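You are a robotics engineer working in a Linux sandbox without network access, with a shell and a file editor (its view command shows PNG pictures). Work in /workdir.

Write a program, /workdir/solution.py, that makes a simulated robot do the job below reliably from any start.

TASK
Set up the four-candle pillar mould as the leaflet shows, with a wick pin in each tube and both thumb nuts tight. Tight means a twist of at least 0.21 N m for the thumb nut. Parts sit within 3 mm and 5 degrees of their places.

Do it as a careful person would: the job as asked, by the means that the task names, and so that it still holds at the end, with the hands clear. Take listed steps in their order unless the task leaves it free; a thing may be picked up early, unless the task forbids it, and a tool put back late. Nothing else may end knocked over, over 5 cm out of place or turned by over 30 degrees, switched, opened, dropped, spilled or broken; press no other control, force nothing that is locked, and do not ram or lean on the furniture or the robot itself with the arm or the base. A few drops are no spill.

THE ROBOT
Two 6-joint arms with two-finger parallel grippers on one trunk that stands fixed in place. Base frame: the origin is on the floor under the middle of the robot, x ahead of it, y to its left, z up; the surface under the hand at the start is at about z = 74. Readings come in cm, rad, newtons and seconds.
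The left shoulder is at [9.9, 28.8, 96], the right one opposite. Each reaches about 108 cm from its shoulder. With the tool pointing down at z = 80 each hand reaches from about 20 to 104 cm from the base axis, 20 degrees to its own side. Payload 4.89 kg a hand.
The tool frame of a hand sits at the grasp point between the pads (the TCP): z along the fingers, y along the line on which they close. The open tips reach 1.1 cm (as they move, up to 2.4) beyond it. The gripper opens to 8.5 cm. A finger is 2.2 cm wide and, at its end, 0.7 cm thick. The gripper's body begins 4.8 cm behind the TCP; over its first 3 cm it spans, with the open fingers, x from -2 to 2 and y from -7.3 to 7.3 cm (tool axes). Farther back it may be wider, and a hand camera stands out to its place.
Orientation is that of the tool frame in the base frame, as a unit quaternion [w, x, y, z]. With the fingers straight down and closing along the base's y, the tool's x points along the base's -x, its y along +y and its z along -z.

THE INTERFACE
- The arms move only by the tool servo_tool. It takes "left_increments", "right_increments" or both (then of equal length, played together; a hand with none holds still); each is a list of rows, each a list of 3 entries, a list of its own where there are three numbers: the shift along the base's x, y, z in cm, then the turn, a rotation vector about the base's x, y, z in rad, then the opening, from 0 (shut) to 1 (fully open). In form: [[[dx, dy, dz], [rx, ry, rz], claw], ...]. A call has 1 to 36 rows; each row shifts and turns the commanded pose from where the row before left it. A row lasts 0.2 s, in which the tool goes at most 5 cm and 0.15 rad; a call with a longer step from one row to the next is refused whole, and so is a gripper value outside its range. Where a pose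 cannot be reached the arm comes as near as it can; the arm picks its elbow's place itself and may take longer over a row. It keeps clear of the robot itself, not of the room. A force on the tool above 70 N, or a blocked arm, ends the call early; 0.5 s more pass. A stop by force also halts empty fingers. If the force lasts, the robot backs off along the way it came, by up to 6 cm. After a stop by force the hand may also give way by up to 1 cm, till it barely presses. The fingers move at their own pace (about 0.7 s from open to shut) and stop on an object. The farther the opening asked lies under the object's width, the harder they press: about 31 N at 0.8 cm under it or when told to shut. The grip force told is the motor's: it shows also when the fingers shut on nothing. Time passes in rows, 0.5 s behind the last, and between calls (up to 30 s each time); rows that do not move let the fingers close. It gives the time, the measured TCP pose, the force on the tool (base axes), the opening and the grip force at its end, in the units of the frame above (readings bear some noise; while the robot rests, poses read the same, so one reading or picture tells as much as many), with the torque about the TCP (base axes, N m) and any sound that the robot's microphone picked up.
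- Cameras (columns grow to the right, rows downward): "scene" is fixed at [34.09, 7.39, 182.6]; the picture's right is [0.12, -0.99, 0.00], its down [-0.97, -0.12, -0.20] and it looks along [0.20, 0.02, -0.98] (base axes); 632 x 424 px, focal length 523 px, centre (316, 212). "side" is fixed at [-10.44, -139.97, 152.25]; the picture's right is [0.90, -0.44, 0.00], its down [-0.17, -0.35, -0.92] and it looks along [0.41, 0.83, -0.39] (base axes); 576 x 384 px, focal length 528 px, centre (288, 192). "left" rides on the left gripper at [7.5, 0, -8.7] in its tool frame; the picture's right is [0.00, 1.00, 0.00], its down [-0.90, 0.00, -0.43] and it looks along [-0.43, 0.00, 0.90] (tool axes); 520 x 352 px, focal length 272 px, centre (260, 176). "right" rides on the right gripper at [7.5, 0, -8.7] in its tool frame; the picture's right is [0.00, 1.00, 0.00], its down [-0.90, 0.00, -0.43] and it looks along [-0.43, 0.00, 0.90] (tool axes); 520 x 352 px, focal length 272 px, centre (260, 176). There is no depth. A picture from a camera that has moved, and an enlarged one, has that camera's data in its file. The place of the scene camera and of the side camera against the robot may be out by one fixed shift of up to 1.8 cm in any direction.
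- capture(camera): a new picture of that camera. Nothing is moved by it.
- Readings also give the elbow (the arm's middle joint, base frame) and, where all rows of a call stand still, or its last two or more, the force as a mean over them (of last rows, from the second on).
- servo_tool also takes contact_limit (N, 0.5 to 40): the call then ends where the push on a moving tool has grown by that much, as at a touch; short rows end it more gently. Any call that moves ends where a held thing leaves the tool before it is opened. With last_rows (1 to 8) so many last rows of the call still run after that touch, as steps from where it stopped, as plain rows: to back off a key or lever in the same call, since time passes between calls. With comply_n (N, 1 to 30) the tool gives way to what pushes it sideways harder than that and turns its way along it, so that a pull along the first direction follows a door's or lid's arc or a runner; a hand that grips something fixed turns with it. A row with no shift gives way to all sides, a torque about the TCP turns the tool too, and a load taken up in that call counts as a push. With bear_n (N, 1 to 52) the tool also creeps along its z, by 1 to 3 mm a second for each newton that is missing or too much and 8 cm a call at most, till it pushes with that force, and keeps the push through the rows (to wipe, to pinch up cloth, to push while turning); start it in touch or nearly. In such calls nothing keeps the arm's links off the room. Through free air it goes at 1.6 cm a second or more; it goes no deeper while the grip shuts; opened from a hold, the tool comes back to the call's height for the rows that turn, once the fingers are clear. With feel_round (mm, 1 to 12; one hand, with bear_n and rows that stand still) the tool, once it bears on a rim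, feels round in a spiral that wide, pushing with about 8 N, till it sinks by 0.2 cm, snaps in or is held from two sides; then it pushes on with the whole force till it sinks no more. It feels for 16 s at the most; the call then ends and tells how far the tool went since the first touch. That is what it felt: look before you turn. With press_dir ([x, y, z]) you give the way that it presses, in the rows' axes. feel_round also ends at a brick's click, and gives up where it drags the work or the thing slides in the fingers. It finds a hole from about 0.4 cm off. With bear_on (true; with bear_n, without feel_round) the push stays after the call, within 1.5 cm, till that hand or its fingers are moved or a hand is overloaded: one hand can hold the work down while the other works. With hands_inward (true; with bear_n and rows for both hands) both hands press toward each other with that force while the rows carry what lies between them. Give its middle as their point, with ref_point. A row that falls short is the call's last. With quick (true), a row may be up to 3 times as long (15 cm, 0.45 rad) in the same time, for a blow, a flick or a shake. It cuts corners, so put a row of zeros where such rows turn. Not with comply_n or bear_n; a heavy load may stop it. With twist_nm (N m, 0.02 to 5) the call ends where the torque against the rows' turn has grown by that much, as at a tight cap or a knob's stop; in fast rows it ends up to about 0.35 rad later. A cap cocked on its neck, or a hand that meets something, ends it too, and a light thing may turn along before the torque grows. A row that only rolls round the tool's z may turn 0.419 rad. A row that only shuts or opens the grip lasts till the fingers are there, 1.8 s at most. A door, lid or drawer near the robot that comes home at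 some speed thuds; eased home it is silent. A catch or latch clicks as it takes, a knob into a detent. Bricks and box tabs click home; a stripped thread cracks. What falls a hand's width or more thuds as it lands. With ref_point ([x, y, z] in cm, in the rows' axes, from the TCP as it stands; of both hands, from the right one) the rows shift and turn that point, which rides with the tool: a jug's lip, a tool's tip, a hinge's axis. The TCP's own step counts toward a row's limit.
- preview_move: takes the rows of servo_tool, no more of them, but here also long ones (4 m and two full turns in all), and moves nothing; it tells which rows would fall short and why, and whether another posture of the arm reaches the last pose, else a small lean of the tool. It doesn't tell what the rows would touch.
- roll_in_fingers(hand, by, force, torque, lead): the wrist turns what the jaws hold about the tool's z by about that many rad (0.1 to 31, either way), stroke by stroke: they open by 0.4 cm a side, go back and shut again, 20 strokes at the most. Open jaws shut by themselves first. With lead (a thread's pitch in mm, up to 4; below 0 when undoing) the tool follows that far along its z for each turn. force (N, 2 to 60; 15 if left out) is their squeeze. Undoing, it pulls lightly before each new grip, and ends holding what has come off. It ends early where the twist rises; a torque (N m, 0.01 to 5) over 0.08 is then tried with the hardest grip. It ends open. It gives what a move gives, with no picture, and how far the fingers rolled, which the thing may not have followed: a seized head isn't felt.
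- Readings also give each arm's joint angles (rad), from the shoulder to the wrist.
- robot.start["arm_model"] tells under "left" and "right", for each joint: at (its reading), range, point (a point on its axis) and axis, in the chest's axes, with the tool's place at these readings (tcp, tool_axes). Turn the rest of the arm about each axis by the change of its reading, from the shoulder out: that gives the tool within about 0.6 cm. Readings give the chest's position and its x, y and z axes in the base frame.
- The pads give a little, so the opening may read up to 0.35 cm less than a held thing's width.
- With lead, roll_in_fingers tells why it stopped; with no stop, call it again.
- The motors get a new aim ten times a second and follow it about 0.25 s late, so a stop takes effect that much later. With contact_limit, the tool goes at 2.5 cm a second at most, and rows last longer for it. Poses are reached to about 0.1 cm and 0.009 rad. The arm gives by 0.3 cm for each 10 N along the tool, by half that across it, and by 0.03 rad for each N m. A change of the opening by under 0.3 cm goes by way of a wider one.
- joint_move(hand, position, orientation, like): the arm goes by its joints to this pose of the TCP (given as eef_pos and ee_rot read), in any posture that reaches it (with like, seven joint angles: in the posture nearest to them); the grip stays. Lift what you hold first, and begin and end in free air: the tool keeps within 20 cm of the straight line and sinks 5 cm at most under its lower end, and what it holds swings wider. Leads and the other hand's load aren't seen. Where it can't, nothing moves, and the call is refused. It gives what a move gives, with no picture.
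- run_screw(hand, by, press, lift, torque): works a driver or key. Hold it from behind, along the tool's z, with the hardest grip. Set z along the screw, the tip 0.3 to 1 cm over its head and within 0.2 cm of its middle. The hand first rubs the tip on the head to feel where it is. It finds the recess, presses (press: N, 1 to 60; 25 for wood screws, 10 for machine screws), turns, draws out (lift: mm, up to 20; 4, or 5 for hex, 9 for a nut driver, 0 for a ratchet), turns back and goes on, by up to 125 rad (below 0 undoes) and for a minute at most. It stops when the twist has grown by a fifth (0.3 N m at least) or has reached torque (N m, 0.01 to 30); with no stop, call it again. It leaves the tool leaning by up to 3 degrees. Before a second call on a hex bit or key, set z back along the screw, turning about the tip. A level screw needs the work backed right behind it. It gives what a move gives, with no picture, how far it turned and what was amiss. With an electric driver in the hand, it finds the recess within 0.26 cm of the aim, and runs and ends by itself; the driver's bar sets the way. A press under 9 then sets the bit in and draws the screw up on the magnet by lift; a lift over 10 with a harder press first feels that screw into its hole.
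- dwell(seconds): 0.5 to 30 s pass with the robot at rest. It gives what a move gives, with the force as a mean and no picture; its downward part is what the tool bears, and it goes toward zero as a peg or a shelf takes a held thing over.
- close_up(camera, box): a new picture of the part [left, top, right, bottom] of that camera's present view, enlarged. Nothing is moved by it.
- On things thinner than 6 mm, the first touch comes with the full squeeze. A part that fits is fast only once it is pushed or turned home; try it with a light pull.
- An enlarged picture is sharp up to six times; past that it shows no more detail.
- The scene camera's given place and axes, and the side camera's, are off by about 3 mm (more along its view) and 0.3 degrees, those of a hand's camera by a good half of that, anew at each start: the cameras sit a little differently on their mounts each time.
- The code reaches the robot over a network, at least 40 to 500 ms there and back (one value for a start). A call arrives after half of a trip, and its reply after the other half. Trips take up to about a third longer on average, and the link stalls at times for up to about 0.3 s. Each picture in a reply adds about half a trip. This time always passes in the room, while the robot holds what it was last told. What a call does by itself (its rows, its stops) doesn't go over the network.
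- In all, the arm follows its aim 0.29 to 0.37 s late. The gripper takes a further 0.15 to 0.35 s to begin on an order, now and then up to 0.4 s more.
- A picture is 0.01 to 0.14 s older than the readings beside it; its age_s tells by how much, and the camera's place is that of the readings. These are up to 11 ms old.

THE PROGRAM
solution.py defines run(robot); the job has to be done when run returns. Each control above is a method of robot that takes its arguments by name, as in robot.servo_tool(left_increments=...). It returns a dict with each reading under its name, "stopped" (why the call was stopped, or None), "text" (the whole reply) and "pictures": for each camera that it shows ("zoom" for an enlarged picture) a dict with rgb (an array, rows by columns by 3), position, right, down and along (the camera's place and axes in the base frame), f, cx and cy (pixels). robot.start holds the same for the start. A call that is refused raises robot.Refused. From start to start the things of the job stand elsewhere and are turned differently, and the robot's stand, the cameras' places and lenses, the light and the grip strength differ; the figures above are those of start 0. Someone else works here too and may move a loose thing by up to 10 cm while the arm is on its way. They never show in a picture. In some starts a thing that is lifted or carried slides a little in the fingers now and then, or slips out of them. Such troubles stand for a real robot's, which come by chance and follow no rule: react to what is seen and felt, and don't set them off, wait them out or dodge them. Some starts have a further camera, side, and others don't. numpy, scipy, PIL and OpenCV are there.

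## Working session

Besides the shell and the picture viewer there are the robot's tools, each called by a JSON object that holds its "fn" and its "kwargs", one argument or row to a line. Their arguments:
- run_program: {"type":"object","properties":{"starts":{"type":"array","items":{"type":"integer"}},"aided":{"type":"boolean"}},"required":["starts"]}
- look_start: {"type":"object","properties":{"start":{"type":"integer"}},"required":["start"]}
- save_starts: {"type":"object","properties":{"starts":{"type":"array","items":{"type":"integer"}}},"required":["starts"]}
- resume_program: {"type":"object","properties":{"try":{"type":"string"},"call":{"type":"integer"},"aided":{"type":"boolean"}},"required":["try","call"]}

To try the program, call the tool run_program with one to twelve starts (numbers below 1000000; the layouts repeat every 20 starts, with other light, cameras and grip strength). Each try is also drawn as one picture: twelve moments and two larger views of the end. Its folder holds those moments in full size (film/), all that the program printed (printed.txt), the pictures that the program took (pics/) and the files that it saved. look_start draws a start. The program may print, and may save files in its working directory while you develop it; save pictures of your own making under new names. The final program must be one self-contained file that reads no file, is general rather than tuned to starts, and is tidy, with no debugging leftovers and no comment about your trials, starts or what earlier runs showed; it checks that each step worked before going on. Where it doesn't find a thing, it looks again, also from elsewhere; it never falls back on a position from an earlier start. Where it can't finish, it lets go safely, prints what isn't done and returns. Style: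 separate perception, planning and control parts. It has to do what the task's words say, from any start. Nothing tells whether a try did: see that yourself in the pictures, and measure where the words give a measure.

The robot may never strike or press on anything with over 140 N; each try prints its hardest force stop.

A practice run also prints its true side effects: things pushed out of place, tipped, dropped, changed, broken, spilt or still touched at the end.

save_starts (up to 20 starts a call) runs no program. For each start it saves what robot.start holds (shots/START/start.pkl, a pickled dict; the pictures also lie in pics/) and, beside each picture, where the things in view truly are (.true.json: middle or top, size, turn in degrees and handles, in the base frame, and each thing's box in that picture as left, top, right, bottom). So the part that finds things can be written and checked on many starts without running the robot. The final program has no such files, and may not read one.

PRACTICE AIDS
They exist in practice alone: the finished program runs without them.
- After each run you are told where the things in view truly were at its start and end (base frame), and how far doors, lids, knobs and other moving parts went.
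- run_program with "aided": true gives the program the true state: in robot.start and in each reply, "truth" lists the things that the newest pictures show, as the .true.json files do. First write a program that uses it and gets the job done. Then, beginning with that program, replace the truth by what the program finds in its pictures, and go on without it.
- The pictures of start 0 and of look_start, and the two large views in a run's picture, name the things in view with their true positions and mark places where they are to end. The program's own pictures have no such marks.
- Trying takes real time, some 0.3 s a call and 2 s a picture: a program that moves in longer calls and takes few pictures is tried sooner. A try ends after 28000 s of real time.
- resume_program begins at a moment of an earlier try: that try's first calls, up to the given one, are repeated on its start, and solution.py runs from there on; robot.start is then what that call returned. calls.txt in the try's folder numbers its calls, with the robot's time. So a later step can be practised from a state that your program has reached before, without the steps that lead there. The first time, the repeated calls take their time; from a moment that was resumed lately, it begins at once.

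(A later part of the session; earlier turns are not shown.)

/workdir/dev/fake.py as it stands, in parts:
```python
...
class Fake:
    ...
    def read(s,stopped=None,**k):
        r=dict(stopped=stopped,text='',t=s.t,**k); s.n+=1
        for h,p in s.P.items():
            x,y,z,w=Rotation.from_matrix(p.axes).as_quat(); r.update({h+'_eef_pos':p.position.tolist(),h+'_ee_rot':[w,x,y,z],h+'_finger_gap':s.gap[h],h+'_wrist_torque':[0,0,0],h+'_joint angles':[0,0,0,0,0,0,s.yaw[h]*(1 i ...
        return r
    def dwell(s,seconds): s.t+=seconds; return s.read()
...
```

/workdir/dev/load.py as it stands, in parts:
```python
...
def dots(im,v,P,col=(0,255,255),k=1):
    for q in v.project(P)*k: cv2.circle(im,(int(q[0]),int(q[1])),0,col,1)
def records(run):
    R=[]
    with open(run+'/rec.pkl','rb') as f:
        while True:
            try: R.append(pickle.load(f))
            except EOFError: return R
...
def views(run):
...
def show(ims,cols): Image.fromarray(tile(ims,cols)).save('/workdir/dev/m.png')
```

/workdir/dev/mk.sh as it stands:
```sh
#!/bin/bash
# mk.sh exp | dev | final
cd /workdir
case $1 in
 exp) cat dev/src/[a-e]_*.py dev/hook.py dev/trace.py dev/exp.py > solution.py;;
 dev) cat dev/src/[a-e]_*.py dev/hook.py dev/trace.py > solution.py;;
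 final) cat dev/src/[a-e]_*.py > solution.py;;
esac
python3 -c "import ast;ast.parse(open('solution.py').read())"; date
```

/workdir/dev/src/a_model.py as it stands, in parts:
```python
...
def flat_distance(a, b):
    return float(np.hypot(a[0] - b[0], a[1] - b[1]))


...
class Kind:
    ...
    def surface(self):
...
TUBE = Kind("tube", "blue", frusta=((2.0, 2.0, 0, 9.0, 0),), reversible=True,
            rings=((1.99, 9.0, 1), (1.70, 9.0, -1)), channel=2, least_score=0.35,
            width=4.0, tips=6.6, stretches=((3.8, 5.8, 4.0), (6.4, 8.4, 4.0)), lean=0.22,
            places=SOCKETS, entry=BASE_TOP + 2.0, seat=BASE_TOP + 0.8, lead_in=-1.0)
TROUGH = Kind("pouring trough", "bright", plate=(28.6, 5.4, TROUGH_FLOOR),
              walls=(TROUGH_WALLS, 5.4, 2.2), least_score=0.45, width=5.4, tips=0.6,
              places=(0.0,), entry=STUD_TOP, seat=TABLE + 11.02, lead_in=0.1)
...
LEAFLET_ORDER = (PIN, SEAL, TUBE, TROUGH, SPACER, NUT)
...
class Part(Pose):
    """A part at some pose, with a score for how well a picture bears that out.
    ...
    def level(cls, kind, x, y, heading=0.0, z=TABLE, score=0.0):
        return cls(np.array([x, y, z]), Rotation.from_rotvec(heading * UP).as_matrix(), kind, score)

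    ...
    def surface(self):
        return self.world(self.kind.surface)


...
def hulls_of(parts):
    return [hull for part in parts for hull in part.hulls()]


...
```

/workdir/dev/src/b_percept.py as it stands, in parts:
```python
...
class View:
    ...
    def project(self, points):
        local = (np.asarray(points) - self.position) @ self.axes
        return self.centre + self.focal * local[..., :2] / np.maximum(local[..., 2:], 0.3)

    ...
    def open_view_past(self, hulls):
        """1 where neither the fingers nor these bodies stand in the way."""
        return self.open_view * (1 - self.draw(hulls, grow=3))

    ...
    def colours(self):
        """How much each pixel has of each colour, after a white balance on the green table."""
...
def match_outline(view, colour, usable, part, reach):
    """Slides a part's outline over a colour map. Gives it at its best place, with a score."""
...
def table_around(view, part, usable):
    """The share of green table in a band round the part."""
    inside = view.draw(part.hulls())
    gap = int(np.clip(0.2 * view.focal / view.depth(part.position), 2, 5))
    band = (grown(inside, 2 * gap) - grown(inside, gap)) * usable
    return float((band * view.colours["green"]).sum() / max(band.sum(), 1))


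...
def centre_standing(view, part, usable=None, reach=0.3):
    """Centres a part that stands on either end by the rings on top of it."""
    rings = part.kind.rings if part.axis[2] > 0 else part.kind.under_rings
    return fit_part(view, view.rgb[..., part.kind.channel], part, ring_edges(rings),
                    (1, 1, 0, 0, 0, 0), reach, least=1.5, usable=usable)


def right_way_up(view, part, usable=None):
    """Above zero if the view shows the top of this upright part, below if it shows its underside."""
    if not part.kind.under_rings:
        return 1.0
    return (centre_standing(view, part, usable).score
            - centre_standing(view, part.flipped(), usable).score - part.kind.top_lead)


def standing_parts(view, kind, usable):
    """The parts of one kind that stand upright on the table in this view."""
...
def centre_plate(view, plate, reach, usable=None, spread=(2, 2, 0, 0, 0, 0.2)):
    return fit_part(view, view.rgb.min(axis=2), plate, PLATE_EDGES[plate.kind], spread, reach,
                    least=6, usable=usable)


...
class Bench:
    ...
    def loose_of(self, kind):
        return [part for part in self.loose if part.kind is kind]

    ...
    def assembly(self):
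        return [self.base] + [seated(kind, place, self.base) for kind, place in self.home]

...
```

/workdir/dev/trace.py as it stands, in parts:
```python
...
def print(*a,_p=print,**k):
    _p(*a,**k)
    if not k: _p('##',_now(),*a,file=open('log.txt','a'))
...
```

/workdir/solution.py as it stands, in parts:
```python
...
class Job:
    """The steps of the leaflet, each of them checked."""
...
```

View /workdir/dev/m.png

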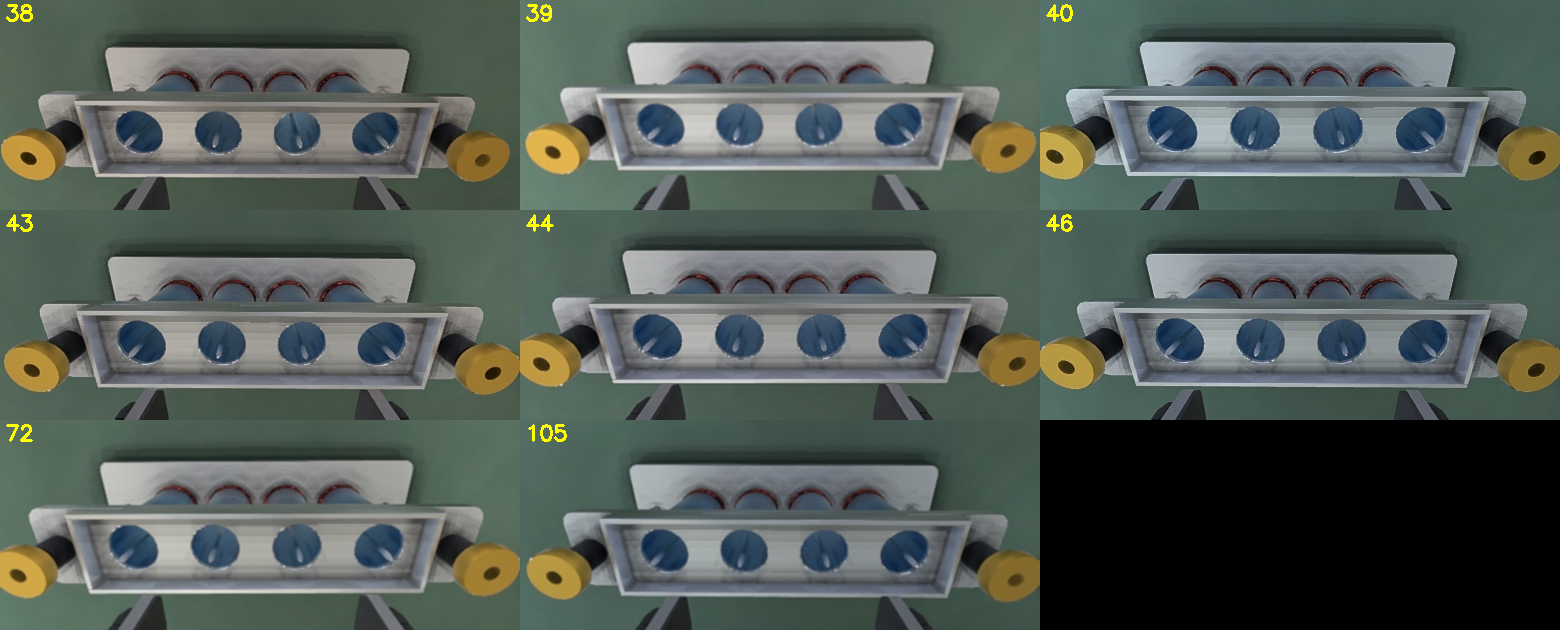

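```bash
cd /workdir/runs; for s in 43 105; do echo "=== $s"; grep -E "TWIST|ROLL|roll_in" 025_start$s/log.txt | tail -n +7 | cut -c1-220; done; echo; grep -h -E "TWIST.*False" 02[345]_start*/log.txt | awk '{print $9,$10,$11,$NF}' | sort -n | tail -8; grep -B4 -A6 "missed the seal" 025_start72/log.txt | cut -c1-200;  grep -B8 -A4 "met something" 025_start40/log.txt | cut -c1-200
```

```text
=== 43
   [409 t=1184.3] roll_in_fingers the twist at the wrist rose to the torque asked for ['fingers rolled: 10.891', 'strokes: 6', 'stopped: the twist at the wrist rose to the torque asked for']
     ROLL [409 1184.3] (16, 0.1) 10.891 [67.94 6.81 90.66]
   [410 t=1195.6] roll_in_fingers None ['fingers rolled: -2.496', 'strokes: 2']
     ROLL [410 1195.6] (-2.5, 0.32) 2.496 [67.92 6.83 90.71]
     TWIST [420 1220.7] False [(None, -0.01, 28.1, 2.94), (None, 0.01, 27.2, 2.94), (None, 0.02, 0.1, 4.63)] turned 0.606
   [421 t=1270.8] roll_in_fingers the twist at the wrist rose to the torque asked for ['fingers rolled: 9.495', 'strokes: 6', 'stopped: the twist at the wrist rose to the torque asked for']
     ROLL [421 1270.8] (16, 0.32) 9.495 [67.91 -18.80 90.59]
     TWIST [430 1293.5] False [(None, -0.04, 28.2, 2.94), (None, 0.1, 27.8, 2.92), (None, 0.0, 0.1, 4.65)] turned 0.618
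   [431 t=1310.1] roll_in_fingers the twist at the wrist rose to the torque asked for ['fingers rolled: 0.803', 'strokes: 2', 'stopped: the twist at the wrist rose to the torque asked for']
     ROLL [431 1310.1] (16, 0.32) 0.803 [67.97 6.75 90.92]
     TWIST [440 1325.4] True [(None, -0.02, 28.1, 2.9), ('stopped in row 3 (right hand):', -0.09, 27.9, 2.9), (None, 0.01, 0.1, 4.64)] turned 0.008
     TWIST [449 1340.3] True [(None, -0.01, 27.7, 2.91), ('stopped in row 3 (right hand):', -0.11, 28.1, 2.91), (None, 0.03, 0.0, 4.64)] turned 0.002
     TWIST [459 1367.0] False [(None, 0.08, 28.2, 2.92), (None, 0.26, 28.3, 2.95), (None, 0.01, 0.0, 4.55)] turned 0.597
   [460 t=1381.5] roll_in_fingers the twist at the wrist rose to the torque asked for ['fingers rolled: 0.349', 'strokes: 2', 'stopped: the twist at the wrist rose to the torque asked for']
     ROLL [460 1381.5] (16, 0.32) 0.349 [67.83 -18.71 90.83]
     TWIST [470 1397.9] True [(None, 0.0, 27.7, 2.93), ('stopped in row 3 (right hand):', -0.07, 28.2, 2.93), (None, -0.02, 0.1, 4.64)] turned 0.018
     TWIST [480 1414.3] True [(None, 0.07, 27.7, 2.91), ('stopped in row 3 (right hand):', 0.07, 28.1, 2.91), (None, -0.03, 0.1, 4.65)] turned 0.020
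     TWIST [489 1430.6] True [(None, -0.01, 28.3, 2.93), ('stopped in row 4 (right hand):', -0.02, 28.1, 2.93), (None, -0.03, 0.1, 4.64)] turned 0.042
=== 105
   [434 t=1403.3] roll_in_fingers the twist at the wrist rose to the torque asked for ['fingers rolled: 10.681', 'strokes: 6', 'stopped: the twist at the wrist rose to the torque asked for']
     ROLL [434 1403.3] (16, 0.1) 10.681 [72.95 16.83 90.68]
   [435 t=1415.5] roll_in_fingers None ['fingers rolled: -2.496', 'strokes: 2']
     ROLL [435 1415.5] (-2.5, 0.32) 2.496 [72.95 16.83 90.73]
     TWIST [443 1439.7] False [(None, -0.03, 29.0, 2.89), (None, 0.01, 28.3, 2.89), (None, 0.0, 0.1, 4.67)] turned 0.607
   [444 t=1491.1] roll_in_fingers the twist at the wrist rose to the torque asked for ['fingers rolled: 9.948', 'strokes: 6', 'stopped: the twist at the wrist rose to the torque asked for']
     ROLL [444 1491.1] (16, 0.32) 9.948 [72.97 -8.80 90.56]
     TWIST [452 1514.0] False [(None, 0.01, 28.6, 2.97), (None, 0.1, 28.4, 2.97), (None, 0.01, 0.0, 4.58)] turned 0.605
   [453 t=1532.9] roll_in_fingers the twist at the wrist rose to the torque asked for ['fingers rolled: 1.257', 'strokes: 2', 'stopped: the twist at the wrist rose to the torque asked for']
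     ROLL [453 1532.9] (16, 0.32) 1.257 [72.95 16.84 90.84]
     TWIST [461 1554.9] True [(None, 0.08, 28.4, 2.96), ('stopped in row 23 (left hand):', -0.03, 29.0, 2.92), (None, 0.01, 0.1, 4.63)] turned 0.390
     TWIST [470 1581.2] False [(None, 0.09, 28.7, 2.92), (None, 0.34, 28.7, 2.92), (None, -0.01, 0.1, 4.68)] turned 0.607
   [471 t=1596.7] roll_in_fingers the twist at the wrist rose to the torque asked for ['fingers rolled: 0.471', 'strokes: 2', 'stopped: the twist at the wrist rose to the torque asked for']
     ROLL [471 1596.7] (16, 0.32) 0.471 [72.96 16.78 90.85]
     TWIST [481 1620.5] True [(None, 0.02, 29.1, 3.0), ('stopped in row 23 (left hand):', -0.06, 29.1, 2.93), (None, -0.01, 0.0, 4.62)] turned 0.374
     TWIST [491 1641.0] True [(None, -0.04, 28.7, 2.91), ('stopped in row 7 (left hand): ', -0.08, 28.6, 2.91), (None, -0.01, 0.0, 4.65)] turned 0.106
     TWIST [501 1665.3] True [(None, 0.0, 28.7, 3.03), ('stopped in row 23 (left hand):', -0.06, 28.6, 2.91), (None, 0.03, 0.0, 4.63)] turned 0.378

(None, 0.1, 28.4, 0.605
(None, 0.11, 21.8, 0.604
(None, 0.11, 33.8, 0.599
(None, 0.11, 42.8, 0.607
(None, 0.17, 24.1, 0.607
(None, 0.19, 38.9, 0.607
(None, 0.26, 28.3, 0.597
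(None, 0.34, 28.7, 0.607
   [260 t=616.1] servo_tool stopped in row 12 (right hand): the held thing left the tool; the comm ['heard: thud']
## [261 617.7] Trying again: the seal slipped out of the fingers.
   round [264 617.7] seal [60.3 -5.9 74.0] {}
[268 617.7] TAKE seal right [58.5 5.6 75.0] 0.60  ang [0 0] room 2.00 gap 5.2 
## [274 645.6] Trying again: the fingers missed the seal.
[279 645.6] TAKE seal right [62.1 14.8 75.0] 0.69  ang [0 0] room 2.00 gap 5.2 
     got gap 3.31 N 38.6 held [0.07 0.00 3.26] [0.00 0.00 -1.00]
     level 11
     IN [294 694.4] -8.1 foot [-8.08 0.02 80.57]
     inspect True [73.0 -14.0 76.6] 
[301 694.4] TAKE seal left [81.4 38.1 75.0] 0.74  ang [0 0] room 2.00 gap 5.2 
     inspect True [63.0 12.1 80.9] 
[273 643.7] TAKE pouring trough right [74.9 -5.7 75.1] 0.95  ang [78 0] room 2.00 gap 7.2 
     got gap 5.39 N 23.9 held [-0.02 0.00 2.49] [0.00 -0.00 -1.00]
     level 9
   [280 t=676.2] servo_tool stopped in row 7 (right hand): the held thing left the tool; the comma []
## [281 677.9] Trying again: the pouring trough slipped out of the fingers.
[286 677.9] TAKE pouring trough right [71.9 4.0 75.1] 0.94  ang [89 0] room -0.01 gap 7.2 
     touch [289 700.7] tcp [71.93 4.08 77.72] goal z 76.70 foot None F [-1.8, -0.7, 2.3] ()
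## [289 700.7] Trying again: the fingers met something on their way to the pouring trough.
[294 700.7] TAKE pouring trough right [73.8 12.7 75.1] 0.95  ang [89 0] room 1.56 gap 7.2 
     got gap 5.41 N 23.7 held [-0.08 -0.00 2.63] [-0.00 0.00 -1.00]
     level 9
     touch [309 750.3] tcp [63.02 3.98 87.73] goal z 87.35 foot [0.05 -0.01 85.10] F [-0.8, -0.8, -3.0] (0.15, 3)
```

```bash
cd /workdir/dev; grep -l "ROLL" ../runs/01[5-9]*/log.txt ../runs/021*/log.txt; cat > tmp.py <<'E'
exec(open("load.py").read())
import os
for run in sorted(glob.glob('../runs/019*')+glob.glob('../runs/021*')):
    if not os.path.exists(run+'/rec.pkl'): print(run,'no rec'); continue
    R=[r for r in records(run) if r['tag']=='call']
    rolls=[i for i,r in enumerate(R) if r['name']=='roll_in_fingers']
    if not rolls or not any('truth' in r['reply'] for r in R): continue
    print('==',run); last=None
    for r in R[rolls[min(4,len(rolls)-1)]:]:
        if r['name']=='roll_in_fingers' or r['args'].get('twist_nm'): print('  ',r['n'],r['reply'].get('t'),r['name'],{k:v for k,v in r['args'].items() if k in('by','torque','twist_nm')},r['reply'].get('fingers rolled'),(r['reply']['stopped'] or '')[:40],np.round(r['reply']['right_eef_pos'][1]))
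        N=sorted((round(x['centre'][1]),x['centre'][2],x['yaw']) for x in r['reply'].get('truth',[]) if 'nut' in x['name'])
        if N and N!=last: print('     ',r['n'],N); last=N
E
python3 tmp.py | head -90
```

```text
../runs/019_start26/log.txt
../runs/021_start28/log.txt
../runs/019_start0 no rec
== ../runs/019_start26
   439 1349.6 roll_in_fingers {'by': 30.0, 'torque': 0.1} 10.455 the twist at the wrist rose to the torqu 7.0
      439 [(7, 88.7, 78.0)]
   440 1361.5 roll_in_fingers {'by': -2.5, 'torque': 0.33} -2.496  7.0
      440 [(7, 88.7, -139.0)]
   451 1431.8 roll_in_fingers {'by': 30.0, 'torque': 0.33} 10.437 the twist at the wrist rose to the torqu -19.0
   458 1460.7 roll_in_fingers {'by': 30.0, 'torque': 0.33} 1.344 the twist at the wrist rose to the torqu 7.0
      458 [(7, 88.7, 107.0)]
   465 1543.8 roll_in_fingers {'by': 30.0, 'torque': 0.33} 6.597 the twist at the wrist rose to the torqu -19.0
   472 1569.1 roll_in_fingers {'by': 30.0, 'torque': 0.33} 0.0 the twist at the wrist rose to the torqu 7.0
      472 [(7, 88.7, 102.0)]
== ../runs/021_start28
   9 1088.8 roll_in_fingers {'by': 30.0, 'torque': 0.1} 0.0 the jaws are shut, and hold nothing -10.0
      9 [(-22, 74.8, -26.0)]
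```

```bash
cd /workdir/dev; cp -r src src_025; ./mk.sh dev; cat >> ../solution.py <<'E'

_work=Job.work
def _w(s):
    _work(s)
    for _ in range(2):
        s.robot.dwell(seconds=30); s.robot.capture(camera='scene')
Job.work=_w
E
python3 -c "import ast;ast.parse(open('../solution.py').read())"
```

```text
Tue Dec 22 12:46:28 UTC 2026
```

{"fn": "run_program", "kwargs": {
  "starts": [43,105,35,49],
  "aided": true
}}

```text
start 43: the program ran to its end; ended at 1449 s after 482 calls; force stops 0; side effects: none; picture: runs/026_start43/film.png
truly, at the start (base frame, cm): wick pin middle [50.5, 28.0, 80.6], turned -108.0 degrees; mould seal middle [73.0, 38.5, 75.0], turned -33.0 degrees; mould tube middle [55.6, -7.1, 78.5], turned -127.0 degrees; wick pin middle [49.7, 22.7, 80.6], turned -114.0 degrees; mould seal middle [64.0, 20.9, 75.0], turned 112.0 degrees; mould tube middle [52.8, -36.4, 78.5], turned -160.0 degrees; wick pin middle [60.0, 14.5, 80.6], turned -102.0 degrees; mould seal middle [84.6, 16.9, 75.0], turned 82.0 degrees; mould tube middle [57.7, -24.2, 78.5], turned 87.0 degrees; wick pin middle [60.1, 3.4, 80.6], turned -105.0 degrees; mould seal middle [53.5, 8.0, 75.0], turned -86.0 degrees; mould tube middle [81.5, -24.6, 78.5], turned -46.0 degrees; pouring trough middle [81.7, -3.9, 75.1], turned -72.0 degrees; spacer sleeve middle [69.2, -32.8, 75.0], turned 175.0 degrees; spacer sleeve middle [51.7, -49.0, 75.0], turned 34.0 degrees; thumb nut middle [50.4, -20.2, 74.8], turned 174.0 degrees
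truly, at the end (base frame, cm): wick pin middle [67.9, 2.0, 81.3], turned -72.0 degrees; mould seal middle [67.9, 2.0, 76.6], turned -122.0 degrees; mould tube middle [67.9, -14.1, 81.0], turned -36.0 degrees; wick pin middle [67.9, -3.3, 81.3], turned -100.0 degrees; mould seal middle [67.9, -8.7, 76.6], turned -159.0 degrees; mould tube middle [67.9, 2.0, 81.0], turned 109.0 degrees; wick pin middle [67.9, -14.2, 81.3], turned -147.0 degrees; mould seal middle [67.9, -3.3, 76.6], turned -9.0 degrees; mould tube middle [67.9, -8.8, 81.0], turned 178.0 degrees; wick pin middle [67.9, -8.7, 81.3], turned -122.0 degrees; mould seal middle [67.9, -14.1, 76.6], turned 5.0 degrees; mould tube middle [67.9, -3.3, 81.0], turned -136.0 degrees; pouring trough middle [67.9, -6.1, 86.1], turned -90.0 degrees; spacer sleeve middle [67.9, -18.8, 86.9], turned -96.0 degrees; spacer sleeve middle [67.9, 6.7, 86.9], turned -56.0 degrees; thumb nut middle [67.9, -18.8, 88.7], turned -164.0 degrees
Done: all parts are home, and both thumb nuts bear 0.32 N m.

start 105: the program ran to its end; ended at 1667 s after 495 calls; force stops 0; side effects: none; picture: runs/026_start105/film.png
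truly, at the start (base frame, cm): wick pin middle [69.3, 37.1, 80.6], turned -88.0 degrees; mould seal middle [53.2, 9.9, 75.0], turned 23.0 degrees; mould tube middle [61.6, -7.4, 78.5], turned 59.0 degrees; wick pin middle [68.9, 27.8, 80.6], turned -62.0 degrees; mould seal middle [64.0, 9.8, 75.0], turned 166.0 degrees; mould tube middle [61.2, -0.2, 78.5], turned 147.0 degrees; wick pin middle [70.6, 32.6, 80.6], turned -102.0 degrees; mould seal middle [89.8, 31.8, 75.0], turned -71.0 degrees; mould tube middle [66.5, -20.3, 78.5], turned 115.0 degrees; wick pin middle [57.2, 18.1, 80.6], turned -98.0 degrees; mould seal middle [90.7, 22.3, 75.0], turned -93.0 degrees; mould tube middle [71.9, -37.1, 78.5], turned -13.0 degrees; pouring trough middle [86.6, 3.2, 75.1], turned 93.0 degrees; spacer sleeve middle [60.7, -30.0, 75.0], turned 169.0 degrees; spacer sleeve middle [75.8, -21.9, 75.0], turned -166.0 degrees; thumb nut middle [63.7, -14.3, 74.8], turned -177.0 degrees
truly, at the end (base frame, cm): wick pin middle [73.0, 12.1, 81.3], turned -50.0 degrees; mould seal middle [73.0, 1.3, 76.6], turned 113.0 degrees; mould tube middle [73.0, 1.3, 81.0], turned 148.0 degrees; wick pin middle [73.0, 1.3, 81.3], turned -75.0 degrees; mould seal middle [73.0, -4.1, 76.6], turned -102.0 degrees; mould tube middle [73.0, -4.1, 81.0], turned -92.0 degrees; wick pin middle [73.0, 6.7, 81.3], turned -96.0 degrees; mould seal middle [73.0, 12.1, 76.6], turned -160.0 degrees; mould tube middle [73.1, 6.6, 81.0], turned 25.0 degrees; wick pin middle [73.0, -4.1, 81.3], turned -148.0 degrees; mould seal middle [73.0, 6.7, 76.6], turned 177.0 degrees; mould tube middle [73.0, 12.1, 81.0], turned -103.0 degrees; pouring trough middle [73.0, 3.9, 86.1], turned 90.0 degrees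; spacer sleeve middle [73.0, -8.8, 86.9], turned -101.0 degrees; spacer sleeve middle [73.0, 16.8, 86.9], turned 105.0 degrees; thumb nut middle [73.0, -8.8, 88.7], turned -154.0 degrees
Done: all parts are home, and both thumb nuts bear 0.32 N m.

start 35: the program ran to its end; ended at 1856 s after 570 calls; force stops 0; side effects: none; picture: runs/026_start35/film.png
truly, at the start (base frame, cm): wick pin middle [65.0, 31.8, 80.6], turned -100.0 degrees; mould seal middle [61.7, 7.0, 75.0], turned 79.0 degrees; mould tube middle [56.5, -19.2, 78.5], turned -99.0 degrees; wick pin middle [54.2, 14.4, 80.6], turned -91.0 degrees; mould seal middle [73.5, 14.0, 75.0], turned 100.0 degrees; mould tube middle [64.1, -37.2, 78.5], turned -156.0 degrees; wick pin middle [70.9, 20.1, 80.6], turned -81.0 degrees; mould seal middle [84.6, 39.4, 75.0], turned -160.0 degrees; mould tube middle [69.9, -27.7, 78.5], turned 153.0 degrees; wick pin middle [55.7, 5.4, 80.6], turned -64.0 degrees; mould seal middle [57.7, -0.4, 75.0], turned 3.0 degrees; mould tube middle [82.9, -37.3, 78.5], turned 52.0 degrees; pouring trough middle [84.4, 1.9, 75.1], turned -87.0 degrees; spacer sleeve middle [80.5, -29.3, 75.0], turned 94.0 degrees; spacer sleeve middle [56.4, -33.3, 75.0], turned -73.0 degrees; thumb nut middle [63.9, -7.8, 74.8], turned 81.0 degrees
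truly, at the end (base frame, cm): wick pin middle [72.9, 2.2, 81.3], turned -72.0 degrees; mould seal middle [72.9, -14.0, 76.6], turned 175.0 degrees; mould tube middle [72.9, -14.0, 81.0], turned -10.0 degrees; wick pin middle [72.9, -14.1, 81.3], turned -127.0 degrees; mould seal middle [72.9, -3.3, 76.6], turned -51.0 degrees; mould tube middle [72.9, -3.3, 81.0], turned 114.0 degrees; wick pin middle [72.9, -8.6, 81.3], turned -83.0 degrees; mould seal middle [72.9, 2.1, 76.6], turned 108.0 degrees; mould tube middle [72.9, -8.6, 81.0], turned -147.0 degrees; wick pin middle [72.9, -3.3, 81.3], turned -53.0 degrees; mould seal middle [72.9, -8.6, 76.6], turned 92.0 degrees; mould tube middle [72.9, 2.1, 81.0], turned -37.0 degrees; pouring trough middle [72.9, -6.0, 86.1], turned -90.0 degrees; spacer sleeve middle [72.9, -18.7, 86.9], turned -176.0 degrees; spacer sleeve middle [72.9, 6.8, 86.9], turned -165.0 degrees; thumb nut middle [72.9, -18.8, 88.7], turned 75.0 degrees
Trying again: the fingers missed the seal.
Trying again: the tube slipped out of the fingers.
Trying again: the tube isn't where it was.
Trying again: the tube isn't where it was.
Trying again: the tube isn't where it was.
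Trying again: the tube isn't where it was.
Trying again: the tube isn't where it was.
Trying again: the tube isn't where it was.
Trying again: the tube isn't where it was.
Trying again: the tube isn't where it was.
Trying again: the tube isn't where it was.
Trying again: the tube isn't where it was.
Done: all parts are home, and both thumb nuts bear 0.32 N m.

start 49: the program ran to its end; ended at 1466 s after 497 calls; force stops 0; side effects: none; picture: runs/026_start49/film.png
truly, at the start (base frame, cm): wick pin middle [61.5, 26.0, 80.6], turned -117.0 degrees; mould seal middle [52.1, 35.4, 75.0], turned -75.0 degrees; mould tube middle [52.3, -12.4, 78.5], turned -102.0 degrees; wick pin middle [58.8, 35.9, 80.6], turned -97.0 degrees; mould seal middle [52.1, -0.9, 75.0], turned -35.0 degrees; mould tube middle [77.4, -22.4, 78.5], turned 165.0 degrees; wick pin middle [56.5, 26.9, 80.6], turned -56.0 degrees; mould seal middle [53.8, 19.7, 75.0], turned -22.0 degrees; mould tube middle [53.7, -20.1, 78.5], turned 129.0 degrees; wick pin middle [60.2, 9.3, 80.6], turned -80.0 degrees; mould seal middle [58.8, 43.2, 75.0], turned -104.0 degrees; mould tube middle [74.4, -35.0, 78.5], turned -29.0 degrees; pouring trough middle [83.6, 4.6, 75.1], turned -78.0 degrees; spacer sleeve middle [70.5, -21.5, 75.0], turned -33.0 degrees; spacer sleeve middle [59.7, -14.1, 75.0], turned -144.0 degrees; thumb nut middle [80.7, -15.7, 74.8], turned 73.0 degrees
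truly, at the end (base frame, cm): wick pin middle [68.0, 1.3, 81.3], turned -128.0 degrees; mould seal middle [67.9, 6.7, 76.6], turned -165.0 degrees; mould tube middle [67.9, -4.1, 81.0], turned -11.0 degrees; wick pin middle [67.9, 12.1, 81.3], turned -73.0 degrees; mould seal middle [68.0, -4.0, 76.6], turned 124.0 degrees; mould tube middle [68.0, 1.3, 81.0], turned -104.0 degrees; wick pin middle [67.9, 6.7, 81.3], turned -51.0 degrees; mould seal middle [68.0, 1.3, 76.6], turned 66.0 degrees; mould tube middle [67.8, 12.1, 81.0], turned 38.0 degrees; wick pin middle [67.9, -4.1, 81.3], turned -108.0 degrees; mould seal middle [67.9, 12.1, 76.6], turned 172.0 degrees; mould tube middle [67.9, 6.7, 81.0], turned -120.0 degrees; pouring trough middle [67.9, 4.0, 86.1], turned -90.0 degrees; spacer sleeve middle [67.9, 16.8, 86.9], turned -123.0 degrees; spacer sleeve middle [67.9, -8.8, 86.9], turned -54.0 degrees; thumb nut middle [67.9, 16.8, 88.7], turned 97.0 degrees
Trying again: the seal slipped out of the fingers.
Trying again: the seal slipped out of the fingers.
Trying again: the arm was stopped on its way.
Done: all parts are home, and both thumb nuts bear 0.32 N m.
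```

```bash
cd /workdir/dev; cat > tmp.py <<'E'
exec(open("load.py").read())
for run in sorted(glob.glob('../runs/026*')):
    R=[r for r in records(run) if r['tag']=='call']
    rolls=[i for i,r in enumerate(R) if r['name']=='roll_in_fingers']
    print('==',run); last=None
    for r in R[rolls[4]:]:
        N=sorted((round(x['centre'][1]),x['yaw']) for x in r['reply'].get('truth',[]) if 'nut' in x['name'])
        if r['name']=='roll_in_fingers' or r['args'].get('twist_nm'):
            h=r['args'].get('hand') or [k for k in r['args'] if 'incre' in k][0].split('_')[0]
            print('  ',r['n'],r['name'][:4],'y',round(r['reply'][h+'_eef_pos'][1]),r['args'].get('torque',''),r['reply'].get('fingers rolled',''),'STOP' if r['reply']['stopped'] else '-',r['reply'][h+'_wrist_torque'][2],N); last=N
        elif r['name']=='capture' and r['args']['camera']=='scene': print('   rest',N)
E
python3 tmp.py
```

```text
== ../runs/026_start105
   437 roll y 17 0.1 11.135 STOP -0.01 [(-9, 98.0)]
   438 roll y 17 0.32 -2.496 - 0.01 [(-9, 98.0)]
   446 serv y -9   - 0.01 [(-9, 65.0)]
   448 roll y -9 0.32 11.397 STOP -0.01 [(-9, -154.0)]
   455 serv y 17   - 0.15 [(-9, -154.0)]
   457 roll y 17 0.32 0.785 STOP 0.0 [(-9, -154.0)]
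   464 serv y -9   STOP -0.04 [(-9, -154.0)]
   472 serv y 17   STOP -0.1 [(-9, -154.0)]
   482 serv y -9   STOP 0.02 [(-9, -154.0)]
   rest [(-9, -154.0)]
   rest [(-9, -154.0)]
== ../runs/026_start35
   497 roll y 7 0.1 10.891 STOP 0.02 [(-19, -12.0)]
   498 roll y 7 0.32 -2.496 - -0.02 [(-19, -12.0)]
   505 serv y -19   - 0.03 [(-19, -48.0)]
   507 roll y -19 0.32 13.195 STOP -0.02 [(-19, 75.0)]
   514 serv y 7   - 0.1 [(-19, 75.0)]
   516 roll y 7 0.32 0.279 STOP 0.0 [(-19, 75.0)]
   523 serv y -19   STOP -0.06 [(-19, 75.0)]
   531 serv y 7   - 0.21 [(-19, 75.0)]
   533 roll y 7 0.32 14.155 - 0.0 [(-19, 75.0)]
   534 roll y 7 0.32 1.85 - 0.0 [(-19, 75.0)]
   541 serv y -19   STOP -0.06 [(-19, 75.0)]
   549 serv y 7   STOP -0.01 [(-19, 75.0)]
   557 serv y -19   STOP -0.02 [(-19, 75.0)]
   rest [(-19, 75.0)]
   rest [(-19, 75.0)]
== ../runs/026_start43
   420 roll y 7 0.1 10.455 STOP 0.01 [(-19, 78.0)]
   421 roll y 7 0.32 -2.496 - -0.02 [(-19, 78.0)]
   429 serv y -19   - 0.05 [(-19, 42.0)]
   431 roll y -19 0.32 9.495 STOP 0.03 [(-19, -164.0)]
   439 serv y 7   - 0.05 [(-19, -164.0)]
   441 roll y 7 0.32 0.803 STOP -0.01 [(-19, -164.0)]
   449 serv y -19   STOP -0.1 [(-19, -164.0)]
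   458 serv y 7   STOP -0.07 [(-19, -164.0)]
   469 serv y -19   STOP -0.07 [(-19, -164.0)]
   rest [(-19, -164.0)]
   rest [(-19, -164.0)]
== ../runs/026_start49
   417 roll y -9 0.1 10.612 STOP 0.01 [(17, -15.0)]
   418 roll y -9 0.32 -2.496 - -0.03 [(17, -15.0)]
   426 serv y 17   - 0.06 [(17, -50.0)]
   428 roll y 17 0.32 9.826 STOP -0.01 [(17, 97.0)]
   435 serv y -9   - 0.06 [(17, 97.0)]
   437 roll y -9 0.32 0.803 STOP -0.03 [(17, 97.0)]
   444 serv y 17   STOP -0.05 [(17, 97.0)]
   455 serv y -9   - 0.22 [(17, 97.0)]
   457 roll y -9 0.32 0.0 STOP -0.03 [(17, 97.0)]
   465 serv y 17   STOP -0.06 [(17, 97.0)]
   474 serv y -9   STOP -0.01 [(17, 97.0)]
   484 serv y 17   STOP -0.04 [(17, 97.0)]
   rest [(17, 97.0)]
   rest [(17, 97.0)]
```

```bash
cd /workdir/runs; grep -B6 -A50 "tube slipped" 026_start35/log.txt | cut -c1-210; echo ======; grep -B8 -A10 "arm was stopped" 026_start49/log.txt | cut -c1-400
```

```text
     IN [201 488.7] 8.1 foot [8.15 -0.04 80.42]
     inspect True [72.9 2.2 76.6]  true [73.0, 2.2, 76.6] tilt 0
[208 488.7] TAKE tube right [69.8 -27.6 78.5] 0.89  ang [0 0] room 2.00 gap 5.8  true [69.9, -27.7, 78.5] tilt 0
     got gap 4.01 N 21.7 held [-0.06 -0.00 9.01] [0.00 0.00 -1.00]
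     level 5
   [213 t=519.3] servo_tool stopped in row 6 (right hand): the held thing left the tool; the comma []
## [214 521.0] Trying again: the tube slipped out of the fingers.
   round [217 521.0] tube [69.8 -27.6 74.0] {}
     stray [223 521.0] ('[69.34 -34.47 76.14]', '[-0.06 -1.00 -0.03]', '0.95', ' true [69.5, -34.5, 76.0] tilt 90')
[225 549.1] TAKE tube right [69.3 -34.5 76.1] 0.95 stray ang [87 22] room 2.00 gap 6.4  true [69.5, -34.5, 76.0] tilt 90
     got gap 3.93 N 21.8 held [6.63 0.00 4.58] [-0.91 -0.00 -0.42]
     touch [236 590.6] tcp [54.90 0.09 82.42] goal z 81.42 foot [6.02 17.41 74.39] F [0.4, -0.3, 0.6] (0.15, 3)
     release ang [-0 -60] slant 6 low 74.20
     SETDOWN [240 590.6] [56.0 0.1 78.9]  true [55.5, 0.1, 78.5] tilt 180
   round [242 590.6] tube [56.0 0.1 74.0] {}
[246 590.6] TAKE tube right [56.4 -19.1 78.5] 0.94  ang [0 0] room 2.00 gap 5.8  true [56.5, -19.2, 78.5] tilt 0
     got gap 3.93 N 21.9 held [-0.03 -0.00 8.97] [0.00 0.00 -1.00]
     level 3
     base [257 590.6] True [-0.01 0.06] -0.0005 1.00
     touch [260 643.5] tcp [72.91 -13.98 86.24] goal z 85.87 foot [-8.09 -0.00 77.27] F [0.1, 0.7, -1.1] (0.15, 3)
     IN [261 647.2] -8.1 foot [-8.10 0.01 76.54]
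     base [265 647.2] True [0.05 -0.03] 0.0005 0.92
     inspect True [73.0 -14.0 80.9]  true [72.9, -14.0, 81.0] tilt 0
## [267 647.2] Trying again: the tube isn't where it was.
   round [269 647.2] tube [55.5 0.2 74.0] {}
## [273 647.2] Trying again: the tube isn't where it was.
   round [275 647.2] tube [55.5 0.2 74.0] {}
## [279 647.2] Trying again: the tube isn't where it was.
   round [281 647.2] tube [55.5 0.3 74.0] {}
## [285 647.2] Trying again: the tube isn't where it was.
   round [287 647.2] tube [55.6 0.1 74.0] {}
## [291 647.2] Trying again: the tube isn't where it was.
     base [293 647.2] True [0.05 -0.00] -0.0003 1.00
   round [293 647.2] tube [55.4 0.3 74.0] {}
## [297 647.2] Trying again: the tube isn't where it was.
   round [299 647.2] tube [55.5 0.3 74.0] {}
## [303 647.2] Trying again: the tube isn't where it was.
   round [305 647.2] tube [55.5 0.2 74.0] {}
## [309 647.2] Trying again: the tube isn't where it was.
   round [311 647.2] tube [55.4 0.2 74.0] {}
## [315 647.2] Trying again: the tube isn't where it was.
   round [317 647.2] tube [55.6 0.1 74.0] {}
## [321 647.2] Trying again: the tube isn't where it was.
   round [323 647.2] tube [55.4 0.2 74.0] {}
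[327 647.2] TAKE tube right [55.5 0.2 78.5] 0.84  ang [0 0] room 2.00 gap 5.8  true [55.5, 0.1, 78.5] tilt 180
     got gap 3.91 N 22.1 held [0.00 -0.00 8.95] [0.00 0.00 -1.00]
     level 5
     touch [339 781.5] tcp [73.02 -8.57 86.09] goal z 85.85 foot [-2.74 -0.11 77.14] F [-0.2, 0.0, -0.9] (0.15, 3)
     IN [340 785.0] -2.7 foot [-2.75 -0.08 76.49]
     base [344 785.0] True [0.05 -0.03] 0.0025 0.92
     inspect True [73.0 -8.6 80.9]  true [73.1, -8.6, 81.0] tilt 180
[346 785.0] TAKE tube right [64.1 -37.1 78.5] 0.89  ang [0 0] room 2.00 gap 5.8  true [64.1, -37.2, 78.5] tilt 0
     got gap 3.99 N 22.0 held [-0.01 0.00 8.89] [0.01 -0.00 -1.00]
     level 5
     touch [360 834.2] tcp [72.92 -3.28 85.38] goal z 84.99 foot [2.70 0.04 76.49] F [0.0, -0.9, 0.1] (0.15, 3)
     IN [360 834.2] 2.7 foot [2.70 0.04 76.49]
     inspect True [73.0 -3.2 80.9]  true [72.9, -3.4, 81.0] tilt 0
======
     level 3
   [117 t=232.8] servo_tool stopped in row 16 (left hand): the held thing left the tool; the comma []
## [118 234.4] Trying again: the seal slipped out of the fingers.
[123 234.4] TAKE seal left [56.1 -3.9 75.0] 0.93  ang [15 0] room 2.00 gap 5.2  true [56.2, -3.9, 75.0] tilt 0
     got gap 3.27 N 22.9 held [0.04 -0.00 3.26] [0.00 0.00 -1.00]
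     level 3
## [130 259.2] Trying again: the seal slipped out of the fingers.
   [131 t=260.0] servo_tool stopped in row 1 (left hand): the held thing left the tool; the comman []
## [131 260.0] Trying again: the arm was stopped on its way.
[136 260.0] TAKE seal left [56.1 -4.0 75.0] 0.76  ang [15 0] room 2.00 gap 5.2  true [56.1, -4.0, 75.0] tilt 0
     got gap 3.31 N 23.3 held [0.01 0.00 3.43] [-0.00 -0.00 -1.00]
     level 3
     base [148 260.0] True [0.07 -0.01] -0.0005 1.00
     IN [151 304.1] -8.1 foot [-8.15 0.06 80.37]
     base [155 304.1] True [-0.09 -0.01] -0.0009 1.00
     inspect True [67.9 -4.1 76.6]  true [68.0, -4.1, 76.6] tilt 0
[157 304.1] TAKE seal left [53.8 19.7 75.0] 0.58  ang [0 0] room 2.00 gap 5.2  true [53.8, 19.7, 75.0] tilt 0
     got gap 3.31 N 22.8 held [-0.08 0.00 3.40] [-0.01 -0.00 -1.00]
     level 3
```

```bash
cd /workdir/dev; cat > tmp.py <<'E'
exec(open("load.py").read())
V=views('../runs/026_start35')
ims=[]
for n,v in V.items():
    if 238<n<328:
        usable=v.open_view_past(hulls_of(v.bench.assembly()+v.bench.loose_of(TROUGH)))
        t=Part.level(TUBE,55.5,0.1)
        if not (0<v.project(t.middle)[0]<520 and 0<v.project(t.middle)[1]<352): continue
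        m=match_outline(v,v.colours['blue'],usable,t,2)
        found=[p for p in standing_parts(v,TUBE,usable) if flat_distance(p.position,t.position)<3]
        print(n,v.label,'outline %.2f around %.2f rings %.2f'%(m.score,table_around(v,t,usable),centre_standing(v,t,usable).score),[(p.position[:2],round(p.score,2)) for p in found])
        if n in(240,267,271,327):
            im=np.uint8(v.rgb).copy(); dots(im,v,t.surface()); ims.append(im)
            if n in (240,267): ims.append(np.uint8(np.dstack([v.colours['blue']*255,usable*80,usable*80])))
show(ims,3)
E
python3 tmp.py
```

```text
240 set_down outline 0.40 around 1.00 rings 0.90 []
244 look_round outline 0.84 around 1.00 rings 0.98 [(array([55.466,  0.224]), 0.98)]
246 pick outline 0.88 around 1.00 rings 0.78 [(array([55.493,  0.177]), 0.78)]
254 insert outline -0.46 around 0.20 rings 0.00 []
257 insert outline 0.01 around 1.00 rings 0.00 []
267 pick outline 0.43 around 1.00 rings 0.91 []
271 look_round outline 0.85 around 1.00 rings 0.98 [(array([55.477,  0.241]), 0.98)]
273 pick outline 0.44 around 1.00 rings 0.86 []
277 look_round outline 0.84 around 1.00 rings 0.96 [(array([55.481,  0.229]), 0.96)]
279 pick outline 0.43 around 1.00 rings 0.92 []
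283 look_round outline 0.84 around 1.00 rings 0.96 [(array([55.505,  0.229]), 0.96)]
285 pick outline 0.44 around 1.00 rings 0.83 []
289 look_round outline 0.83 around 1.00 rings 0.97 [(array([55.483,  0.238]), 0.97)]
291 pick outline 0.43 around 1.00 rings 0.85 []
295 look_round outline 0.83 around 1.00 rings 0.93 [(array([55.488,  0.235]), 0.93)]
297 pick outline 0.44 around 1.00 rings 0.83 []
301 look_round outline 0.84 around 1.00 rings 0.94 [(array([55.517,  0.23 ]), 0.94)]
303 pick outline 0.43 around 1.00 rings 0.89 []
307 look_round outline 0.85 around 1.00 rings 0.95 [(array([55.445,  0.227]), 0.95)]
309 pick outline 0.43 around 1.00 rings 0.90 []
313 look_round outline 0.84 around 1.00 rings 0.93 [(array([55.464,  0.233]), 0.93)]
315 pick outline 0.44 around 1.00 rings 0.78 []
319 look_round outline 0.84 around 1.00 rings 0.99 [(array([55.483,  0.216]), 0.99)]
321 pick outline 0.42 around 1.00 rings 0.93 []
325 look_round outline 0.85 around 1.00 rings 0.97 [(array([55.468,  0.205]), 0.97)]
327 pick outline 0.44 around 1.00 rings 0.84 [(array([55.48 ,  0.229]), 0.84)]
```

View /workdir/dev/m.png

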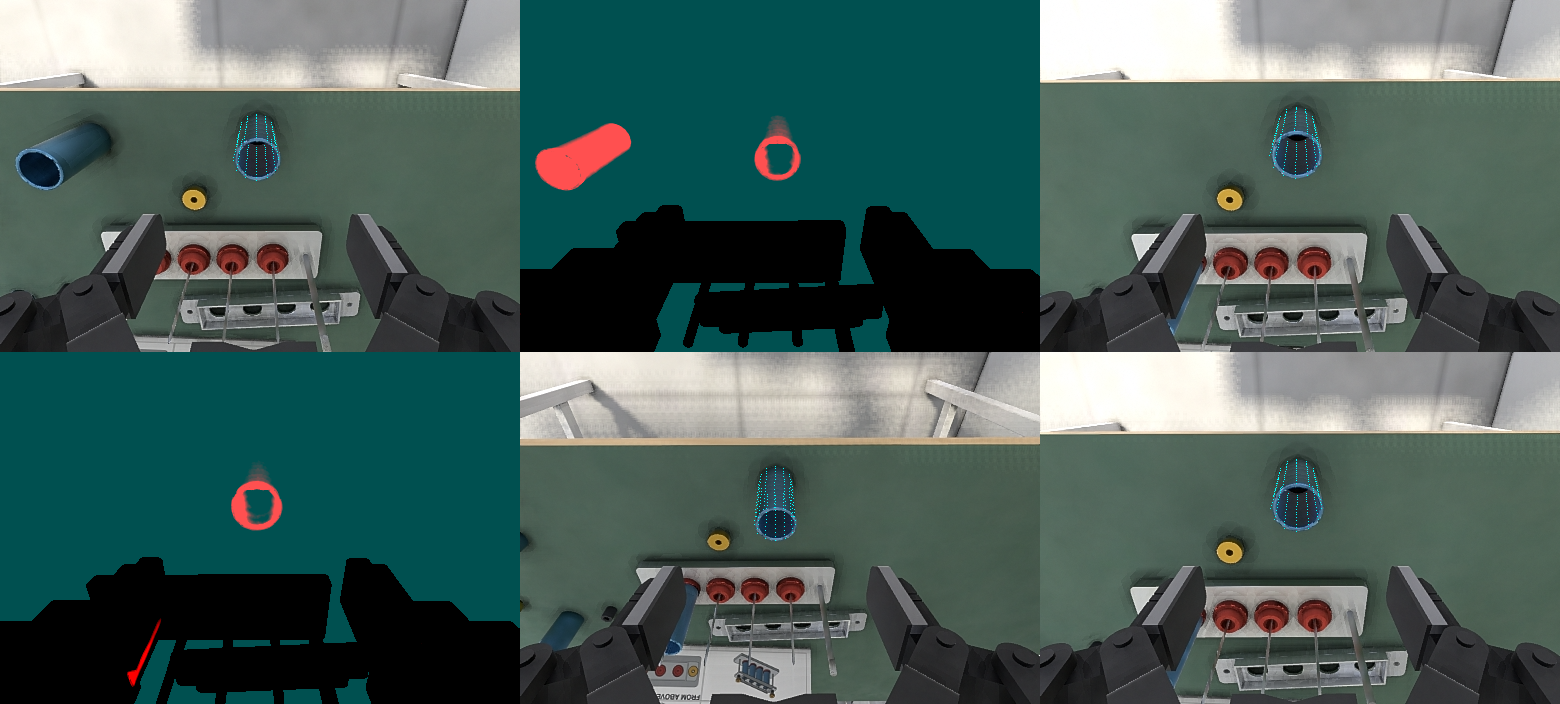

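```bash
cd /workdir/dev; cat > margins.py <<'E'
exec(open("load.py").read())
import os
from multiprocessing import Pool
def one(run):
    out=[]
    for n,v in views(run).items():
        if v.label=='pick' and v.gap>8 and v.bench.loose:
            t=min(v.bench.loose,key=lambda p:flat_distance(p.position,v.tool.position))
            if flat_distance(t.position,v.tool.position)>3: continue
            if t.kind is TROUGH:
                out.append((t.kind.name,run[8:],n,1,1,centre_plate(v,t,.5,v.open_view_past(hulls_of(v.bench.assembly()))).score,1,1)); continue
            usable=v.open_view_past(hulls_of(v.bench.assembly()+v.bench.loose_of(TROUGH)))
            m=match_outline(v,v.colours[t.kind.colour],usable,t,5); c=centre_standing(v,m,usable)
            f=any(flat_distance(p.position,t.position)<1.8 for p in standing_parts(v,t.kind,usable))
            out.append((t.kind.name,run[8:],n,m.score,table_around(v,m,usable),c.score,right_way_up(v,c,usable),f))
    return out
if __name__=='__main__':
    runs=[r for r in sorted(glob.glob('../runs/02[0-9]*')) if os.path.exists(r+'/rec.pkl')]
    A=sum(Pool(4).map(one,runs),[])
    for k in LEAFLET_ORDER:
        B=[a for a in A if a[0]==k.name]; print(k.name,len(B),'least',k.least_score,'missed',[(b[1],b[2]) for b in B if not b[7]][:14])
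        for i,nm in zip((3,4,5,6),('outline','around','rings','up')): print('   ',nm,np.sort([b[i] for b in B if not(b[1]=='026_start35' and 270<b[2]<330)])[:10].round(2))
E
time python3 margins.py
```

```text
wick pin 119 least 0.75 missed []
    outline [0.8  0.81 0.81 0.81 0.82 0.82 0.82 0.82 0.82 0.82]
    around [0.74 0.79 0.8  0.81 0.82 0.87 1.   1.   1.   1.  ]
    rings [0.9  0.92 0.92 0.92 0.92 0.92 0.92 0.92 0.92 0.94]
    up [1. 1. 1. 1. 1. 1. 1. 1. 1. 1.]
seal 122 least 0.35 missed []
    outline [0.89 0.9  0.9  0.9  0.9  0.9  0.9  0.9  0.9  0.9 ]
    around [0.79 0.8  0.8  0.97 0.98 0.98 0.98 0.98 0.98 0.98]
    rings [0.47 0.5  0.51 0.52 0.52 0.53 0.54 0.54 0.55 0.56]
    up [0.22 0.24 0.24 0.25 0.26 0.26 0.26 0.27 0.27 0.27]
tube 128 least 0.35 missed [('026_start35', 267), ('026_start35', 273), ('026_start35', 279), ('026_start35', 285), ('026_start35', 291), ('026_start35', 297), ('026_start35', 303), ('026_start35', 309), ('026_start35', 315), ('026_start35', 321)]
    outline [0.43 0.67 0.7  0.71 0.72 0.72 0.72 0.72 0.72 0.72]
    around [0.66 0.7  0.74 0.94 0.97 0.98 0.99 0.99 1.   1.  ]
    rings [0.77 0.78 0.8  0.8  0.81 0.82 0.82 0.83 0.83 0.83]
    up [1. 1. 1. 1. 1. 1. 1. 1. 1. 1.]
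pouring trough 32 least 0.45 missed []
    outline [1 1 1 1 1 1 1 1 1 1]
    around [1 1 1 1 1 1 1 1 1 1]
    rings [0.58 0.58 0.62 0.62 0.63 0.69 0.69 0.7  0.71 0.78]
    up [1 1 1 1 1 1 1 1 1 1]
spacer sleeve 74 least 0.3 missed []
    outline [0.72 0.72 0.73 0.73 0.74 0.75 0.75 0.75 0.76 0.76]
    around [1. 1. 1. 1. 1. 1. 1. 1. 1. 1.]
    rings [0.32 0.38 0.39 0.41 0.42 0.44 0.46 0.48 0.49 0.49]
    up [1. 1. 1. 1. 1. 1. 1. 1. 1. 1.]
thumb nut 57 least 0.6 missed []
    outline [0.8  0.81 0.81 0.81 0.81 0.82 0.82 0.82 0.83 0.83]
    around [1. 1. 1. 1. 1. 1. 1. 1. 1. 1.]
    rings [0.57 0.61 0.62 0.62 0.65 0.67 0.68 0.68 0.68 0.7 ]
    up [0.19 0.2  0.2  0.21 0.21 0.21 0.22 0.23 0.23 0.23]
real	0m17.742s
user	0m30.231s
sys	0m3.442s
```

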